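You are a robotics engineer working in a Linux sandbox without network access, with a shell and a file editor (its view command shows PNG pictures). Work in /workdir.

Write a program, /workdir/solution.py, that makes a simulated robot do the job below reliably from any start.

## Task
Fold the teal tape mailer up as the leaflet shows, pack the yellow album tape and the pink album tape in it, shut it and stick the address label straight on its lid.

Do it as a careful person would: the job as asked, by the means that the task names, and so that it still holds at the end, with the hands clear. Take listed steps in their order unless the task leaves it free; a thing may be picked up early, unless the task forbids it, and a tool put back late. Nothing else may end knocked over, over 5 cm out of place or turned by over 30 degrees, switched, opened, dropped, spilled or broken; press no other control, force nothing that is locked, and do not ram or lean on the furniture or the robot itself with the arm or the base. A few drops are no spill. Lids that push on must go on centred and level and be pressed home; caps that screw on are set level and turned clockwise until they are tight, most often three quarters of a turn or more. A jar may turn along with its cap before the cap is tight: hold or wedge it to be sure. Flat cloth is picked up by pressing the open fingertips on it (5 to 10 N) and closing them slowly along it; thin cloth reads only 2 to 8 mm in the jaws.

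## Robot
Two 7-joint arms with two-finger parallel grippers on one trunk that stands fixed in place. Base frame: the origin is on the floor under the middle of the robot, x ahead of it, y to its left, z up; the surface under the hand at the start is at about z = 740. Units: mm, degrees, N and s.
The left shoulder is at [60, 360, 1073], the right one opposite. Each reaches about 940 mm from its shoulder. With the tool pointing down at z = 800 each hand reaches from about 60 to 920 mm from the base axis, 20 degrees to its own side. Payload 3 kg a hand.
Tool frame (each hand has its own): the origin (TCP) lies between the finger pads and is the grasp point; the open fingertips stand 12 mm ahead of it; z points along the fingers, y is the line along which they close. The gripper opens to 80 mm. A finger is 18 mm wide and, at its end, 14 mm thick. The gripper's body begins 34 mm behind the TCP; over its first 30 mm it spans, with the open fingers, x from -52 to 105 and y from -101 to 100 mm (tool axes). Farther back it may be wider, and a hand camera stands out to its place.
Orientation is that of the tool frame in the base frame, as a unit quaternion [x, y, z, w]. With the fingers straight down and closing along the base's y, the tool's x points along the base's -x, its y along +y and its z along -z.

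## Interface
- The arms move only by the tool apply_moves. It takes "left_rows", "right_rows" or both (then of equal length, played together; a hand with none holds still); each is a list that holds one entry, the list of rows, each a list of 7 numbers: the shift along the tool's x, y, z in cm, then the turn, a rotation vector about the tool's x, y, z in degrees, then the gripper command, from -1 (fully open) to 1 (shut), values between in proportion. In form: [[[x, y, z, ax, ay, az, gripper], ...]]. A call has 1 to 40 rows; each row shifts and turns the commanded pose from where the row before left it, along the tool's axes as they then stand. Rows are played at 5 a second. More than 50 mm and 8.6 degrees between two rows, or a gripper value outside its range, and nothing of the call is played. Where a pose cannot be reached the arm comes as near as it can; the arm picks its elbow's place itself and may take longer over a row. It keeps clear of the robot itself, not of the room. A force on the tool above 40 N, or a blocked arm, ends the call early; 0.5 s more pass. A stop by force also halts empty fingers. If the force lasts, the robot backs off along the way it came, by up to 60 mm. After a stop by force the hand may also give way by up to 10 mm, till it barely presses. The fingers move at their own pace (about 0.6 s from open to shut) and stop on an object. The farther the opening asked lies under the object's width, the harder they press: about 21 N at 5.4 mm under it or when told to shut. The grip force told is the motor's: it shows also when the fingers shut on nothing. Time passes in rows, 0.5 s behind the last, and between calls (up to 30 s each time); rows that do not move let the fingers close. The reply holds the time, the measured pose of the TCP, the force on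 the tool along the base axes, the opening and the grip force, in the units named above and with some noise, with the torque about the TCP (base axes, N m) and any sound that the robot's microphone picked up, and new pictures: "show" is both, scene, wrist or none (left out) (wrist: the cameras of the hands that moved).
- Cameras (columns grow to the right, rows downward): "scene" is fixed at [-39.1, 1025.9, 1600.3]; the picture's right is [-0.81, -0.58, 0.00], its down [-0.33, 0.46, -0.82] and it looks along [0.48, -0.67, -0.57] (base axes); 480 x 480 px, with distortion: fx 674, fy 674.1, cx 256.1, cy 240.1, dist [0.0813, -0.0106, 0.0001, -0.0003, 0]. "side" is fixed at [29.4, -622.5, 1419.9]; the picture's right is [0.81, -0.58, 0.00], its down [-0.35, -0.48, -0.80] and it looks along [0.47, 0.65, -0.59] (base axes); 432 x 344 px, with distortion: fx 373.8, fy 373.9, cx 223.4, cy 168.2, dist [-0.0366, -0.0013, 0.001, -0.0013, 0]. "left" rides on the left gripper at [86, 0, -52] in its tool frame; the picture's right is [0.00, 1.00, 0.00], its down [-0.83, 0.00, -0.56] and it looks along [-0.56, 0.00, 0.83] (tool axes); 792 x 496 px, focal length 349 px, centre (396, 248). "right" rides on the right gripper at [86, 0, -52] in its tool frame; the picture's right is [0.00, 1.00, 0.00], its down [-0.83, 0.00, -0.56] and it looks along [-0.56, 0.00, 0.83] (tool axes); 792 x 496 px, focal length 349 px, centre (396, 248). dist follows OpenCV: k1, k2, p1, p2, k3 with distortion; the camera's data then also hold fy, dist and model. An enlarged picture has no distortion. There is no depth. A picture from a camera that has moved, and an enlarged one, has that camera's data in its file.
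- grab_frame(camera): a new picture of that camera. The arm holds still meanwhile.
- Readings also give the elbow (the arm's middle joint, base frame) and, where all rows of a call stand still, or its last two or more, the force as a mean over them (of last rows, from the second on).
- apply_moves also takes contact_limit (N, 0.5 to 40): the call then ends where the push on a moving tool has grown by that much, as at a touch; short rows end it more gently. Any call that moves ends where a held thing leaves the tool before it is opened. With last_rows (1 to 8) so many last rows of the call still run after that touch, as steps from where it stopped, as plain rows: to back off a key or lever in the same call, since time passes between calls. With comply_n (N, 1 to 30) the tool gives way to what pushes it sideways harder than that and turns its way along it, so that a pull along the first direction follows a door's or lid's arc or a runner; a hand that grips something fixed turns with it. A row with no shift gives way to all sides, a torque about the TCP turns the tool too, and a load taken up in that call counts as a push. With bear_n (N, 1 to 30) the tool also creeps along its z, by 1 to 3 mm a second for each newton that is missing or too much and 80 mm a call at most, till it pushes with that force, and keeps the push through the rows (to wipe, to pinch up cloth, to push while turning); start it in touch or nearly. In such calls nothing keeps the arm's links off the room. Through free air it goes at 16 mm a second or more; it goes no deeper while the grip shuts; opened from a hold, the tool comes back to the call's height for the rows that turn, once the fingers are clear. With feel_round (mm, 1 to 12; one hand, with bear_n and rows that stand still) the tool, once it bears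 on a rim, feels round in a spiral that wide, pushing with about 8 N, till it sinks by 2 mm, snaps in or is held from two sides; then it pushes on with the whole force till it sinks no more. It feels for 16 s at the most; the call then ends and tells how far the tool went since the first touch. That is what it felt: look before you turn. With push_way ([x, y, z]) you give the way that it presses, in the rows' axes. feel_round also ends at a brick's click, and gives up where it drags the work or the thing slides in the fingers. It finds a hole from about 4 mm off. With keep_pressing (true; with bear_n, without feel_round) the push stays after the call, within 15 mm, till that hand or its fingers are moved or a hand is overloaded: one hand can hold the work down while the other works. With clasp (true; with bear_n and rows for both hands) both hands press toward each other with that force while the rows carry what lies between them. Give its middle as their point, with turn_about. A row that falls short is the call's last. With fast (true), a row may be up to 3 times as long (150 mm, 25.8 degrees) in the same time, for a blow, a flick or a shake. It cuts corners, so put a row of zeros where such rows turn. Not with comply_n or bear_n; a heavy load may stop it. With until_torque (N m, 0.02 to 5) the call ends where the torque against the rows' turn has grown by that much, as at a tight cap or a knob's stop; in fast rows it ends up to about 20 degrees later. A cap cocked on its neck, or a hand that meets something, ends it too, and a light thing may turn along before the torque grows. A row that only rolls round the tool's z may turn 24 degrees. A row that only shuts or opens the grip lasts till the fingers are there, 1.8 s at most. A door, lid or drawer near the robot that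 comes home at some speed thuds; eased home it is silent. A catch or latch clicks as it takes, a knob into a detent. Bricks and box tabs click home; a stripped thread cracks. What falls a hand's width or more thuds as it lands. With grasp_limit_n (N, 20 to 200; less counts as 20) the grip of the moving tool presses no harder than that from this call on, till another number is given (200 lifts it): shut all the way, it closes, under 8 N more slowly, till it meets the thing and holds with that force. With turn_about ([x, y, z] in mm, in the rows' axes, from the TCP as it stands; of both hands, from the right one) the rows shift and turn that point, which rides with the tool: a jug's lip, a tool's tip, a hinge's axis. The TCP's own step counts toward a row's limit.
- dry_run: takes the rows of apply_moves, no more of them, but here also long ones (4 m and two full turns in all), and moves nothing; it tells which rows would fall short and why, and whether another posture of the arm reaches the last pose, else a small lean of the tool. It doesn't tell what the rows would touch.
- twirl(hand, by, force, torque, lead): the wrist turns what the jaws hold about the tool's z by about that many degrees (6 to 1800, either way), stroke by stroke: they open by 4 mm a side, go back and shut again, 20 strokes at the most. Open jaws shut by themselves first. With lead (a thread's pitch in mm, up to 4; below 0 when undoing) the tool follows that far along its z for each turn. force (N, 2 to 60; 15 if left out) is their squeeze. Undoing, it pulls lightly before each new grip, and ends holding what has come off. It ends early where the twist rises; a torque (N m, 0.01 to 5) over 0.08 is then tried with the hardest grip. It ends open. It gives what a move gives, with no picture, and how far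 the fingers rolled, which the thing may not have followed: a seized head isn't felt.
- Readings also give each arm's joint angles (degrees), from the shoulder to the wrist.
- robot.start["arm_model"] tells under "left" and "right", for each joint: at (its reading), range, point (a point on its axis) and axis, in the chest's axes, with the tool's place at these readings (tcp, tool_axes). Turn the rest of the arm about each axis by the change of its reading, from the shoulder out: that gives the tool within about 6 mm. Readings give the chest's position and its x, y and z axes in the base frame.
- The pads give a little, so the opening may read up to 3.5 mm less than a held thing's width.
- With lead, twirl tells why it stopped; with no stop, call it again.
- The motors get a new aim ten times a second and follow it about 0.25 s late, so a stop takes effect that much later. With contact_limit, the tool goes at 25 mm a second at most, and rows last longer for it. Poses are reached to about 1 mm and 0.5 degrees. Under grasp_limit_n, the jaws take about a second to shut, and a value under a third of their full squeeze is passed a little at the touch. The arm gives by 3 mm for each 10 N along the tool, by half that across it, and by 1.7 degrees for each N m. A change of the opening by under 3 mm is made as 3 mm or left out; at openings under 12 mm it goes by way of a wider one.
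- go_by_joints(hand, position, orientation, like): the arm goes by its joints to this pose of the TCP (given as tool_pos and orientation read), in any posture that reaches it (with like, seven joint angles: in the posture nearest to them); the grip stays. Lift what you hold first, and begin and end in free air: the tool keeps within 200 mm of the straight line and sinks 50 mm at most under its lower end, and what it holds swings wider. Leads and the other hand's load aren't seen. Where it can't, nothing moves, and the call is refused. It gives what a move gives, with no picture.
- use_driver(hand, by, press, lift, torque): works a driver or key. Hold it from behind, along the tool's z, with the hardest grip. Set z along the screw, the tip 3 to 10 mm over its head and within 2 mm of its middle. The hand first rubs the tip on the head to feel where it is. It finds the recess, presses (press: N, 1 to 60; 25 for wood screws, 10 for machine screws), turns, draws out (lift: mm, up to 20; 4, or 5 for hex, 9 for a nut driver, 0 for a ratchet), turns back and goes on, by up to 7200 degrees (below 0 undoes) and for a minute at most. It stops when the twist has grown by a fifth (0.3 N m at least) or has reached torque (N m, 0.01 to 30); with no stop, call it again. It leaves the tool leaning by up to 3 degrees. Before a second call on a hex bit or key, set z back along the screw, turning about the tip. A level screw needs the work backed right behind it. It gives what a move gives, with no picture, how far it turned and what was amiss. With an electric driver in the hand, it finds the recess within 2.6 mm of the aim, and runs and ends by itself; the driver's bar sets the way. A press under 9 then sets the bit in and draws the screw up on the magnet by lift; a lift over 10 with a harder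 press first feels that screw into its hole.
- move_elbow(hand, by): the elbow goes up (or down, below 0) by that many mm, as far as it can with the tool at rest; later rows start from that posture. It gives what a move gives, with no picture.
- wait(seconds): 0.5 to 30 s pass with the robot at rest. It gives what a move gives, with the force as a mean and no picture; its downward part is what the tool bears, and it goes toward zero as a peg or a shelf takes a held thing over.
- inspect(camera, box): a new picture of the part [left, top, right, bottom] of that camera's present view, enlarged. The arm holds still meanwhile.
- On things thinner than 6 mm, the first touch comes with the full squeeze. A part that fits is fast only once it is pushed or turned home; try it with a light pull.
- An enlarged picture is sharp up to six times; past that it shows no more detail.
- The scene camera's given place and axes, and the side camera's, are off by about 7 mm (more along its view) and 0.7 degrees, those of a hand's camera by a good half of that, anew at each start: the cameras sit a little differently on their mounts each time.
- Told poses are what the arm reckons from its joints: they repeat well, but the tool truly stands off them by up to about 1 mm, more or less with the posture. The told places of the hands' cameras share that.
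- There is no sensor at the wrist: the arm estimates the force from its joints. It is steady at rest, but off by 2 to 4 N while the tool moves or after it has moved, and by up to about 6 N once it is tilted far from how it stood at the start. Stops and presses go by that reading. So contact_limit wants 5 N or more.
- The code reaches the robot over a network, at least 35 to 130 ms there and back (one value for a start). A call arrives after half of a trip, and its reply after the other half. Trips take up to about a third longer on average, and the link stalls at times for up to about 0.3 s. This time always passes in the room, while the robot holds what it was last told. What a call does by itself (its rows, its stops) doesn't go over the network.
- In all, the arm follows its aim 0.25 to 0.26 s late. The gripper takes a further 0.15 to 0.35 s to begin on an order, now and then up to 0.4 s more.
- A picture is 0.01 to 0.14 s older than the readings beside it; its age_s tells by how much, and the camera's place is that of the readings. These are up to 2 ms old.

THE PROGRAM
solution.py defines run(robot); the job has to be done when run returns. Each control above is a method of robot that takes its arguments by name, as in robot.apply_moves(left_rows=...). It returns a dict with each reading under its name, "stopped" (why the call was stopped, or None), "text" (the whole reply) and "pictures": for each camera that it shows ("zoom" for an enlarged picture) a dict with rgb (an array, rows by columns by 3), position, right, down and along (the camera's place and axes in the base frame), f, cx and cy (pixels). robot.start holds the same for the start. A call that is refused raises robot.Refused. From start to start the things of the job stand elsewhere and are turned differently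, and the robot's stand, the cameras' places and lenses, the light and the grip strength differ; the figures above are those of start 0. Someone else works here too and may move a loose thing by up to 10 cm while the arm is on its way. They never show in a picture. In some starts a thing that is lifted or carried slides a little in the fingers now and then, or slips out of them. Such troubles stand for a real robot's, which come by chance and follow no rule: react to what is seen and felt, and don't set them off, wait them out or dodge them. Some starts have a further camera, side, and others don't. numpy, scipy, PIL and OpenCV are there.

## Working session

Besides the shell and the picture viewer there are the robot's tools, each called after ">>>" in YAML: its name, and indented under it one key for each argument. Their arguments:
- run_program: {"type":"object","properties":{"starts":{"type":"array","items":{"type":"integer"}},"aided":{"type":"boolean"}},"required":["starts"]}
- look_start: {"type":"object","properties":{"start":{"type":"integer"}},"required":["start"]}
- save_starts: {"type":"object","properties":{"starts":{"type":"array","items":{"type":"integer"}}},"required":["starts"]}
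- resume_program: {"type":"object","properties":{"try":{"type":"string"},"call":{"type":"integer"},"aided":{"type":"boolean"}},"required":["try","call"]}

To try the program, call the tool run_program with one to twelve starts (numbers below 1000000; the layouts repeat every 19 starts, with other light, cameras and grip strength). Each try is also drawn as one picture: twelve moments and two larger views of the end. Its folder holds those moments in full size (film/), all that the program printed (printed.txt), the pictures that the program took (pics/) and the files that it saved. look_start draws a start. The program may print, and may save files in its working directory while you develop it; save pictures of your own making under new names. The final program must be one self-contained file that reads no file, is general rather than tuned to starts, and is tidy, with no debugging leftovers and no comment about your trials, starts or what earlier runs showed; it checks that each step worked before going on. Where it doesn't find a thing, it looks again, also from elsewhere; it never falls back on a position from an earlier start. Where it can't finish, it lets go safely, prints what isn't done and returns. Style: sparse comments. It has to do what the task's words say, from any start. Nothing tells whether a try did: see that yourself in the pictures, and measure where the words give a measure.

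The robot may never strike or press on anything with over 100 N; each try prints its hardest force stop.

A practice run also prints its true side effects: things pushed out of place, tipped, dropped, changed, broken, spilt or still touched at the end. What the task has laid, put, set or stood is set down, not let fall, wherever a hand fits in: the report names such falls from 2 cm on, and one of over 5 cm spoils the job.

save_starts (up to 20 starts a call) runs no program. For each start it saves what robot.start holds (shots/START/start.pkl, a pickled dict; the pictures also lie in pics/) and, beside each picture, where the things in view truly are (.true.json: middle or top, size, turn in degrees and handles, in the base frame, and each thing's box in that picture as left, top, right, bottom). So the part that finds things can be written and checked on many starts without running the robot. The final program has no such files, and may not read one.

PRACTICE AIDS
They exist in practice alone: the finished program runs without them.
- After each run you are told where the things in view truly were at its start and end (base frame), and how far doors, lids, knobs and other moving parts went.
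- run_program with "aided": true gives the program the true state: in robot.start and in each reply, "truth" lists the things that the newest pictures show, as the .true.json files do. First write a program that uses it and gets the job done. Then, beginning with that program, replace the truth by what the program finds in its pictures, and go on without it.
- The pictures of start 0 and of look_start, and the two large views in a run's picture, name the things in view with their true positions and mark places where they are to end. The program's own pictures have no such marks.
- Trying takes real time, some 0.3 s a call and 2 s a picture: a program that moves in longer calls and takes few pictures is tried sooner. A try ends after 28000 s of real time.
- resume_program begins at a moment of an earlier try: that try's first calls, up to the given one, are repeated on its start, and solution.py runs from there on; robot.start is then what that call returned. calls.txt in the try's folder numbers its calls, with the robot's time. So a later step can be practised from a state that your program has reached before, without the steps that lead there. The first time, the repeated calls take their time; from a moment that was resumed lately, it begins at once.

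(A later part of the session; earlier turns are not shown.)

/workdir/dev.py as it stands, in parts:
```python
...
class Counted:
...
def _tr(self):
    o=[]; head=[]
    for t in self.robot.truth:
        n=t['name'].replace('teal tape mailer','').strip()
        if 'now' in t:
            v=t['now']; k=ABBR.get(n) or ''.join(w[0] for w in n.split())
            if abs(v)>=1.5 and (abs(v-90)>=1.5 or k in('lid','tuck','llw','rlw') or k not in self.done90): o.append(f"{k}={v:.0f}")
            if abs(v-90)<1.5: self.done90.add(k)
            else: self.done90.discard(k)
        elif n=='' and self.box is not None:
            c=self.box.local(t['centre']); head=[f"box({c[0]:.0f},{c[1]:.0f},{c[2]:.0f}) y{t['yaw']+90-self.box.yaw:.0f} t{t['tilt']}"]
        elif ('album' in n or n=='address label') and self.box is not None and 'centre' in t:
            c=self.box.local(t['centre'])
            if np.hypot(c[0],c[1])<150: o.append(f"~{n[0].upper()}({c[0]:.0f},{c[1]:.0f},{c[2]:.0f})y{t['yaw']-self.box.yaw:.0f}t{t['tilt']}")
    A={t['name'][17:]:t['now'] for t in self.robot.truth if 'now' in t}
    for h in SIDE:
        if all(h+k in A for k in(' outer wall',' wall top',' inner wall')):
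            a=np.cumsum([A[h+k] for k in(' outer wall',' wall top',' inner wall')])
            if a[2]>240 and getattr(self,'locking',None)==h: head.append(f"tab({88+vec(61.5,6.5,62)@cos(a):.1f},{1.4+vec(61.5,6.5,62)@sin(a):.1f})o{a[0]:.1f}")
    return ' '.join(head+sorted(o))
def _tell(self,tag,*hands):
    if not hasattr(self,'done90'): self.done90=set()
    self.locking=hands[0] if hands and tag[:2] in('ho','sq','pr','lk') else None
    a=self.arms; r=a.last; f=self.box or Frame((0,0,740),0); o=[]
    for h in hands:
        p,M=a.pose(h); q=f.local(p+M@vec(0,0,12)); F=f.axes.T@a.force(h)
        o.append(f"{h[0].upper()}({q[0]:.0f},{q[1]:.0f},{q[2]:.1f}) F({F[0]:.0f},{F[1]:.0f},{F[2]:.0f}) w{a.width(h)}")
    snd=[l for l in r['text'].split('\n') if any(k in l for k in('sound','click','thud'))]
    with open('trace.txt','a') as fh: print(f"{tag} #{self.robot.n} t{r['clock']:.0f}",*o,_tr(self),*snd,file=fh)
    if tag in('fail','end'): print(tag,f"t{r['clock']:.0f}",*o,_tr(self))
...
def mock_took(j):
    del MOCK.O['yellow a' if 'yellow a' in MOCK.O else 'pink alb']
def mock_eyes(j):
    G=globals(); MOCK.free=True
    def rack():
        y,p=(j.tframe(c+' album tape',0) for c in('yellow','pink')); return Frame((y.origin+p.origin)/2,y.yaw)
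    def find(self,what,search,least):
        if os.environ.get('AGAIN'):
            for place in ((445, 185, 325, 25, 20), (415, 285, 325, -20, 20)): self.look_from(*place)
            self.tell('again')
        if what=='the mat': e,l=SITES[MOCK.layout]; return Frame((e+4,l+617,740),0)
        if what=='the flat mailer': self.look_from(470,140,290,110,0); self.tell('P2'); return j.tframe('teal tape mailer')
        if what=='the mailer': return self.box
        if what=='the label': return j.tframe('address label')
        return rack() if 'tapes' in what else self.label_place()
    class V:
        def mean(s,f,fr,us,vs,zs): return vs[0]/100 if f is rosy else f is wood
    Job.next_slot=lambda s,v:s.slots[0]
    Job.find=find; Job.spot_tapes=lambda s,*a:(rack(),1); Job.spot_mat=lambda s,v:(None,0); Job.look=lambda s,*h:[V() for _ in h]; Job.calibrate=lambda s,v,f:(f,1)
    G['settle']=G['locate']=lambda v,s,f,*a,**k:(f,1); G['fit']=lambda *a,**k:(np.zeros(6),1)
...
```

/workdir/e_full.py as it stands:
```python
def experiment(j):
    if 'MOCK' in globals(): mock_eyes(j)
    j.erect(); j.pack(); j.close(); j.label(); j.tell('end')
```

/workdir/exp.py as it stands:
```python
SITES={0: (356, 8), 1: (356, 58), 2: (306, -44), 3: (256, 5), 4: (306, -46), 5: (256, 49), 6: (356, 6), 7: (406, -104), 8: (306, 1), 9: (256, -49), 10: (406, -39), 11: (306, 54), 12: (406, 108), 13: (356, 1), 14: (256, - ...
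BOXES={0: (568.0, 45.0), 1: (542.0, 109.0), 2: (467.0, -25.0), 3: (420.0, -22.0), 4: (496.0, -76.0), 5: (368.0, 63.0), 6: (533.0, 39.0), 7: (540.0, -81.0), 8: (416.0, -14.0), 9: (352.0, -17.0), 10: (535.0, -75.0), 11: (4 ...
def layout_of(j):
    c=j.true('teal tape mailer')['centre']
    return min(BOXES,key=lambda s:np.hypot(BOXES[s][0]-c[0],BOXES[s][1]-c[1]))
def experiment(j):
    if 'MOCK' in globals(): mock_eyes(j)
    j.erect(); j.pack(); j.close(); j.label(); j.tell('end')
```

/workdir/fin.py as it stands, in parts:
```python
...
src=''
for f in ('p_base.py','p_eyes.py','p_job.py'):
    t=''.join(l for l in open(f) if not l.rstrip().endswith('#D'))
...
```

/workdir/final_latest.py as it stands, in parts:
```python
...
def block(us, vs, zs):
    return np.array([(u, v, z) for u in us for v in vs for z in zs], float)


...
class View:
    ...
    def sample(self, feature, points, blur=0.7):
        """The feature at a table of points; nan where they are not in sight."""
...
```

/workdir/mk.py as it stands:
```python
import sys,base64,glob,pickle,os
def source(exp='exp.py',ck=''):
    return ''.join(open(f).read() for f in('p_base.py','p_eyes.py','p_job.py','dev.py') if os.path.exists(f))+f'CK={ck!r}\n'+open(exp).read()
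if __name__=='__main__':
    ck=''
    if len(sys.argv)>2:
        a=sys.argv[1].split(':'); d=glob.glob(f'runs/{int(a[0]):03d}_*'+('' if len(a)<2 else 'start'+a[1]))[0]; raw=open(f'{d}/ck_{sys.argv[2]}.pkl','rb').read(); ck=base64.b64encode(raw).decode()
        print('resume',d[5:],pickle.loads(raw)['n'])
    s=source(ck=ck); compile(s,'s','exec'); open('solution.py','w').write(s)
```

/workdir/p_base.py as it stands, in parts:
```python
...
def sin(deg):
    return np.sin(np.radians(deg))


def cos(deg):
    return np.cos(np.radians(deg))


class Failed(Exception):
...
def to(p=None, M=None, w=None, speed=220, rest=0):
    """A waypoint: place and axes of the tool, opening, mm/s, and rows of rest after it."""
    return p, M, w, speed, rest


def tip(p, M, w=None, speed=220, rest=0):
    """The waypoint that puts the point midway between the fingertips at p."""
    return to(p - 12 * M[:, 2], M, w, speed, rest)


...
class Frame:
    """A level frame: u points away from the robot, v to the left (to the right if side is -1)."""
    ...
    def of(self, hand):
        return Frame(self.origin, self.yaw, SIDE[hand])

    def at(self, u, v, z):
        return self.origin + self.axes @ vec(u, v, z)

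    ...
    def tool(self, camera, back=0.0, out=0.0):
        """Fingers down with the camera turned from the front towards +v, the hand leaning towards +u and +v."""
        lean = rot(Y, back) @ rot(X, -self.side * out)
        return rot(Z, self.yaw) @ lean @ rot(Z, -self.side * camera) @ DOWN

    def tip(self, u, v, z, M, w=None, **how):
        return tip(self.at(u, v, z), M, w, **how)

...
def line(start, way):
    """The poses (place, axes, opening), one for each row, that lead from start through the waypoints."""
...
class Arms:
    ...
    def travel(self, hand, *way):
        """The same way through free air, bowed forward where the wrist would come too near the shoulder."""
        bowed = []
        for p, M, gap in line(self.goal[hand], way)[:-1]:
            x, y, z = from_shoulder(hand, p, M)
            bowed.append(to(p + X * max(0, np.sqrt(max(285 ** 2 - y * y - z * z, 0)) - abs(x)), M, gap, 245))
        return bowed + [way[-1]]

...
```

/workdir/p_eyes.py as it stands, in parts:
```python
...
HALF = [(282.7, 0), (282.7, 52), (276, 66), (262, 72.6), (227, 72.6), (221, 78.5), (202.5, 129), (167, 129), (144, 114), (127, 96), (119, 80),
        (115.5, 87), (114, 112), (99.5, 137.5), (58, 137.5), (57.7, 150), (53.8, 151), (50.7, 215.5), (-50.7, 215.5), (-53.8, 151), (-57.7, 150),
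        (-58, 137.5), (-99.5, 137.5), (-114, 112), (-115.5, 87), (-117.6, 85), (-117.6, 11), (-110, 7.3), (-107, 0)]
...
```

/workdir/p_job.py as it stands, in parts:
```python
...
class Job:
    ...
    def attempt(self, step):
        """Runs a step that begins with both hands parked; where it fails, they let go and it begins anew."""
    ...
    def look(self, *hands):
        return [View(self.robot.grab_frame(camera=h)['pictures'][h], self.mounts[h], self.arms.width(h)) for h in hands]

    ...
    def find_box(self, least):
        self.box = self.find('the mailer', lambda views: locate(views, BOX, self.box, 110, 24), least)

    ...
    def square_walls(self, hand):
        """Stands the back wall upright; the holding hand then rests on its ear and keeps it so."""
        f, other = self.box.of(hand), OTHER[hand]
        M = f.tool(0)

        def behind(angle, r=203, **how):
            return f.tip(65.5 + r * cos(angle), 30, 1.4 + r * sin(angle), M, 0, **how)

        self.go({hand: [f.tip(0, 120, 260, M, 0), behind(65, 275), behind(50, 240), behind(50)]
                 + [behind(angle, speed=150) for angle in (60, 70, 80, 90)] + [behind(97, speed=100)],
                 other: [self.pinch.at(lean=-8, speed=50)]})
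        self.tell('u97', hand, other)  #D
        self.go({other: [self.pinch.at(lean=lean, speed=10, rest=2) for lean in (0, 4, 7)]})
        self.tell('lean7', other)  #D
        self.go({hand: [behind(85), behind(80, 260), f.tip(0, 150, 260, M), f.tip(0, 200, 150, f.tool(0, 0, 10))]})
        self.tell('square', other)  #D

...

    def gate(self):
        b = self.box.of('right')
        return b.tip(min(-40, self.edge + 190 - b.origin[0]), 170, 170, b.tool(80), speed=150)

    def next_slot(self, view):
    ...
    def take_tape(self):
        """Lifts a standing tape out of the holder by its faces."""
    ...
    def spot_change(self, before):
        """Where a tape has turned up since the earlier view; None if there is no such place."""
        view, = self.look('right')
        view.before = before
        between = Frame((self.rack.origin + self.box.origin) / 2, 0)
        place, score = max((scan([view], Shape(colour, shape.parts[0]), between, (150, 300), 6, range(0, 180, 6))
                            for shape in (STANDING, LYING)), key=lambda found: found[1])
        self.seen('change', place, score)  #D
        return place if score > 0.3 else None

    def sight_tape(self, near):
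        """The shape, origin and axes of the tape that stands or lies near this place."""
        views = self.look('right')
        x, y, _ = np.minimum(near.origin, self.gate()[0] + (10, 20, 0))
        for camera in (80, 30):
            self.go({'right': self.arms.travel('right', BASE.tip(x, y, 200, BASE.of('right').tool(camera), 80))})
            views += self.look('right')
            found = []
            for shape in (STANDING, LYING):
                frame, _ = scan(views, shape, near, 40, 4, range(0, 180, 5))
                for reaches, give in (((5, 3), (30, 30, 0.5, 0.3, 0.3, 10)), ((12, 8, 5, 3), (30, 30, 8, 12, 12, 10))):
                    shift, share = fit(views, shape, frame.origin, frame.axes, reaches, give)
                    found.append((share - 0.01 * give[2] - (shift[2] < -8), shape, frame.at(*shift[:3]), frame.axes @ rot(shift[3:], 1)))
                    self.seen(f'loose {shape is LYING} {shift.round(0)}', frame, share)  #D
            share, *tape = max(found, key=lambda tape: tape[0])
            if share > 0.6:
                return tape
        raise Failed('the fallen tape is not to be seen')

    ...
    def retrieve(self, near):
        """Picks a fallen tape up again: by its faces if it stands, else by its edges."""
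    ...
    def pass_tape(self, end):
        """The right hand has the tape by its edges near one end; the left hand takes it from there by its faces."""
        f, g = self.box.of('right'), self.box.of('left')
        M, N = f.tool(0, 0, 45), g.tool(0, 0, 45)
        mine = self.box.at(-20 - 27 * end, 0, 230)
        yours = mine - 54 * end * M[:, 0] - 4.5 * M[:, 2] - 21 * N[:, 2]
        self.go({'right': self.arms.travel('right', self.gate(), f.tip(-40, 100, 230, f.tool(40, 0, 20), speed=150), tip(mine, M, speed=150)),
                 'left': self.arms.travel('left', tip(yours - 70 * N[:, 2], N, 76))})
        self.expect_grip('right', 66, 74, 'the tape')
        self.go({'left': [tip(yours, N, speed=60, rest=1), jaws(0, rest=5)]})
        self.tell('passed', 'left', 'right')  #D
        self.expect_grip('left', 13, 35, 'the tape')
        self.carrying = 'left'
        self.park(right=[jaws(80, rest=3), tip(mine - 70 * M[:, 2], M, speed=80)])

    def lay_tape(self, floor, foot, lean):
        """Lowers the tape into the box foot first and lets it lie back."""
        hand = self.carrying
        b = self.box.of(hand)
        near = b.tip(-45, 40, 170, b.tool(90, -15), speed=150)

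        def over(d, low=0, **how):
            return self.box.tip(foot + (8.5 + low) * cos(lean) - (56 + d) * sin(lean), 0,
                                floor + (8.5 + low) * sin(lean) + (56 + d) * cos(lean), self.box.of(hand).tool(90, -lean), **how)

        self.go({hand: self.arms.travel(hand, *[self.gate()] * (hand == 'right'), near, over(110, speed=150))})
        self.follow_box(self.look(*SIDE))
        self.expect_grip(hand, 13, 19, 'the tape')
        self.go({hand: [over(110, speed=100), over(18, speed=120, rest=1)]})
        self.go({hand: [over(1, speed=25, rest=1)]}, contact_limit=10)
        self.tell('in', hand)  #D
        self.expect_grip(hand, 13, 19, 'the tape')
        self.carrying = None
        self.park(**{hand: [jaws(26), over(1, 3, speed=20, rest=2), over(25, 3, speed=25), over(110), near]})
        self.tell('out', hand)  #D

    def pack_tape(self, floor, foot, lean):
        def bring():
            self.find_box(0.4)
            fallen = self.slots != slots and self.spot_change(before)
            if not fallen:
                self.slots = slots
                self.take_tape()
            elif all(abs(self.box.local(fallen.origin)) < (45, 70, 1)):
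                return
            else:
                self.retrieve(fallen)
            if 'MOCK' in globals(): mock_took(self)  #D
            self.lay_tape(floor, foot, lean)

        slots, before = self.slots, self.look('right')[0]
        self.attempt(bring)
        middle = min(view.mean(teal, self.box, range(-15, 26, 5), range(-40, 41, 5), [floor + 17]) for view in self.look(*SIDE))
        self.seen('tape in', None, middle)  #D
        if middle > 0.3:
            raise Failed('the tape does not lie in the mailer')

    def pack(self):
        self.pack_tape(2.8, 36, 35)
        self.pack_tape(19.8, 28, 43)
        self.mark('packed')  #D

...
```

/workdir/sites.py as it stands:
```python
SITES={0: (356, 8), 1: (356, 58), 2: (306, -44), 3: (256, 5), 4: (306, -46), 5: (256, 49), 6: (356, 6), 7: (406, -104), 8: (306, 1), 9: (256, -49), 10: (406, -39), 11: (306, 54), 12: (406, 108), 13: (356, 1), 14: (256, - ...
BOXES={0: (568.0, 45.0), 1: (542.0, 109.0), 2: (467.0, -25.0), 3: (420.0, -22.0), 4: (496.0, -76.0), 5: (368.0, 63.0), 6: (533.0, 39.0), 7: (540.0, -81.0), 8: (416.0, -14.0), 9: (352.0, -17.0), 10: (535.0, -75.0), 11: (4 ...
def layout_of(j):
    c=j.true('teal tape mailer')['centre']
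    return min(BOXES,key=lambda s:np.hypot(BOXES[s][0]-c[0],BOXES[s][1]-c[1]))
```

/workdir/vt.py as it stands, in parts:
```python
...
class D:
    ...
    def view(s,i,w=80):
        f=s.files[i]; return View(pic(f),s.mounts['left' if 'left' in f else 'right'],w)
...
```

```bash
cd /workdir; cp p_job.py old/p_job_102.py; python3 - <<'E'
s=open('p_job.py').read()
def R(a,b):
    global s
    assert s.count(a)==1,a
    s=s.replace(a,b)
R("""    def gate(self):
        b = self.box.of('right')
        return b.tip(min(-40, self.edge + 190 - b.origin[0]), 170, 170, b.tool(80), speed=150)
""","""    def gate(self, u=15):
        \"\"\"The waypoint beside the box by which the right hand goes to and from the holder.\"\"\"
        b = self.box.of('right')
        return b.tip(min(u, self.edge + 190 - b.origin[0]), 170, 170, b.tool(80), speed=150)
""")
R("self.arms.travel('right', self.gate(), f.tip(-40, 100","self.arms.travel('right', self.gate(-40), f.tip(-40, 100")
R("near = b.tip(-45, 40, 170, b.tool(90, -15), speed=150)","near = b.tip(-20, 70, 170, b.tool(90, -28), speed=150)")
R("return place if score > 0.3 else None","return place if score > 0.52 else None")
R("""            if share > 0.6:
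                return tape""","""            if share > 0.68:
                return tape""")
a=s.index("    def pack_tape("); b=s.index("    def pack(self)")
s=s[:a]+'''    def has_filled(self, before):
        """True if much of the box's inside looks different than in the earlier view."""
        points = self.box.origin + block(range(-50, 51, 4), range(-76, 77, 4), [37])[None] @ self.box.axes.T
        now, then = (view.sample(colour, points, 1.5) for view in (*self.look('right'), before))
        self.seen('filled', None, np.mean(np.linalg.norm(now - then, axis=2) > 1.5))  #D
        return np.mean(np.linalg.norm(now - then, axis=2) > 1.5) > 0.18

    def pack_tape(self, floor, foot, lean):
        def bring():
            self.find_box(0.4)
            taken = self.slots != slots
            if taken and self.has_filled(before):
                return
            fallen = taken and self.spot_change(before)
            if fallen:
                self.retrieve(fallen)
            else:
                self.slots = slots
                self.take_tape()
            if 'MOCK' in globals(): mock_took(self)  #D
            self.lay_tape(floor, foot, lean)

        slots, before = self.slots, self.look('right')[0]
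        self.attempt(bring)
        if not self.has_filled(before):
            raise Failed('the tape does not lie in the mailer')

'''+s[b:]
R("[behind(97, speed=100)]","[behind(95, speed=100)]")
open('p_job.py','w').write(s)
s=open('dev.py').read()
R("Job.next_slot=lambda","Job.has_filled=lambda s,b:True; Job.next_slot=lambda")
R("""o.append(f"{k}={v:.0f}")""","""o.append(f"{k}={v:.0f}")
            if k=='bw' and getattr(self,'fine',0): o.append(f'BW={v:.1f}')""")
R("    a=self.arms; r=a.last;","    self.fine=tag in('u97','lean7','square','r90','hooked','sq0')\n    a=self.arms; r=a.last;")
open('dev.py','w').write(s)
E
cat sites.py e_full.py > exp.py; time LIM=4 python3 mock.py exp.py 2>&1 | cut -c1-200 | tail -45
```

```text
in | R:lid body [19x 0]
out | R:lid body [19x 0]
skew | l0  [11x 0]; l15  [3]; r0  [4 5 9 14 15]; r20  [8 16]
lab | nearL  [0:4 13:-6 17:-32]
skewl15 | L j2 [3]
off | R:pickup body [7:3]
wing | R j2 [7:2 10:2 12:3]
wing' | L j2 [7:4 10:4 12:4]
T138 | R:pickup l6 [8:4]
skewl0 | nearL  [13:3 17:-23]
labup | nearL  [13:1 17:-25]
labpinch | nearL  [13:-3 17:-28]
peeled | nearL  [13:-3 17:-28]
turned | nearR  [15:-4]
be1 | L:labelfe l5p [15:3]
be' | R:picksup body [15]
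be1' | R:picksup body [15:2]
end | Jr:pickup l6 [15]
real	0m57.077s
user	1m43.493s
sys	0m0.136s
```

```bash
cd /workdir; grep -n "body\|block\|cam" geo.py | head -12 | cut -c1-220; cat > t_path.py <<'E'
exec(open('p_base.py').read()+open('p_eyes.py').read())
box=Frame((440,0,740),0); b=box.of('right')
P=np.array([(u,v) for u,v in HALF[:11]]); pts=[]
for (u0,v0),(u1,v1) in zip(P,P[1:]):
    for t in np.linspace(0,1,12):
        for s in(1,-1):
            for lean in (-5,2):
                z=u0+(u1-u0)*t-56.5; pts.append(box.at(56.5-(z-62)*sin(lean),s*(v0+(v1-v0)*t),z))
pts=np.array(pts)
wall=np.array([box.at(u,v,63) for u in np.linspace(-58,58,30) for v in(-89,-80,80,89)]+[box.at(-56,v,62) for v in range(-89,90,4)])
B={'body':((-22,-101,-100),(33,101,-34)),'block':((-52,-23,-90),(0,23,-36)),'cam':((30,-25,-90),(105,25,-34)),'tape':((-55,-8.5,-2),(55,8.5,68)),'fing':((-9,-36,-34),(9,36,12))}
def clear(way):
    o={}
    for p,M,_ in line((*way[0][:2],0),[to(w[0],w[1],0,30) for w in way[1:]]):
        q=(np.r_[pts,wall]-p)@M
        for k,(lo,hi) in B.items():
            d=np.linalg.norm(np.maximum(np.maximum(lo-q,q-hi),0),axis=1).min(); o[k]=min(o.get(k,999),round(d))
    return o
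def over(d,floor,foot,lean): return box.tip(foot+8.5*cos(lean)-(56+d)*sin(lean),0,floor+8.5*sin(lean)+(56+d)*cos(lean),b.tool(90,-lean))
for name,g,n in (('old',b.tip(-40,170,170,b.tool(80)),b.tip(-45,40,170,b.tool(90,-15))),('new',b.tip(15,170,170,b.tool(80)),b.tip(-20,70,170,b.tool(90,-28))),
   ('n2',b.tip(15,170,170,b.tool(80,-10)),b.tip(-20,70,170,b.tool(90,-30))),('n3',b.tip(15,180,160,b.tool(80,-15)),b.tip(-20,80,160,b.tool(90,-35))),('n4',b.tip(15,180,160,b.tool(80)),b.tip(-15,100,160,b.tool(90,-35)))):
    print(name,clear([g,n]),clear([n,over(110,2.8,36,35)]),clear([n,over(110,19.8,28,43)]),sep='\n   ')
E
python3 t_path.py
```

```text
16:    o['body']=np.r_[boxp((-19,19),(-101,100),(-35,)),boxp((-22,22),(-103,100),(-60,-95)),boxp((-31,31),(-30,30),(-60,-100))]
17:    o['cam']=boxp((70,105),(-18,18),(-36,-70))
old
   {'body': 10, 'block': 69, 'cam': 84, 'tape': 50, 'fing': 60}
   {'body': 20, 'block': 89, 'cam': 87, 'tape': 37, 'fing': 66}
   {'body': 23, 'block': 92, 'cam': 89, 'tape': 39, 'fing': 72}
new
   {'body': 24, 'block': 34, 'cam': 77, 'tape': 22, 'fing': 32}
   {'body': 30, 'block': 76, 'cam': 78, 'tape': 36, 'fing': 43}
   {'body': 31, 'block': 77, 'cam': 80, 'tape': 39, 'fing': 44}
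n2
   {'body': 29, 'block': 40, 'cam': 79, 'tape': 16, 'fing': 34}
   {'body': 33, 'block': 78, 'cam': 80, 'tape': 36, 'fing': 43}
   {'body': 35, 'block': 79, 'cam': 82, 'tape': 39, 'fing': 45}
n3
   {'body': 31, 'block': 47, 'cam': 86, 'tape': 10, 'fing': 34}
   {'body': 33, 'block': 82, 'cam': 86, 'tape': 34, 'fing': 45}
   {'body': 35, 'block': 84, 'cam': 88, 'tape': 39, 'fing': 47}
n4
   {'body': 35, 'block': 42, 'cam': 90, 'tape': 23, 'fing': 30}
   {'body': 31, 'block': 77, 'cam': 88, 'tape': 33, 'fing': 42}
   {'body': 37, 'block': 78, 'cam': 92, 'tape': 33, 'fing': 43}
```

```bash
cd /workdir; cat sites.py e_full.py > exp.py; python3 mk.py
```

```text
(no output)
```

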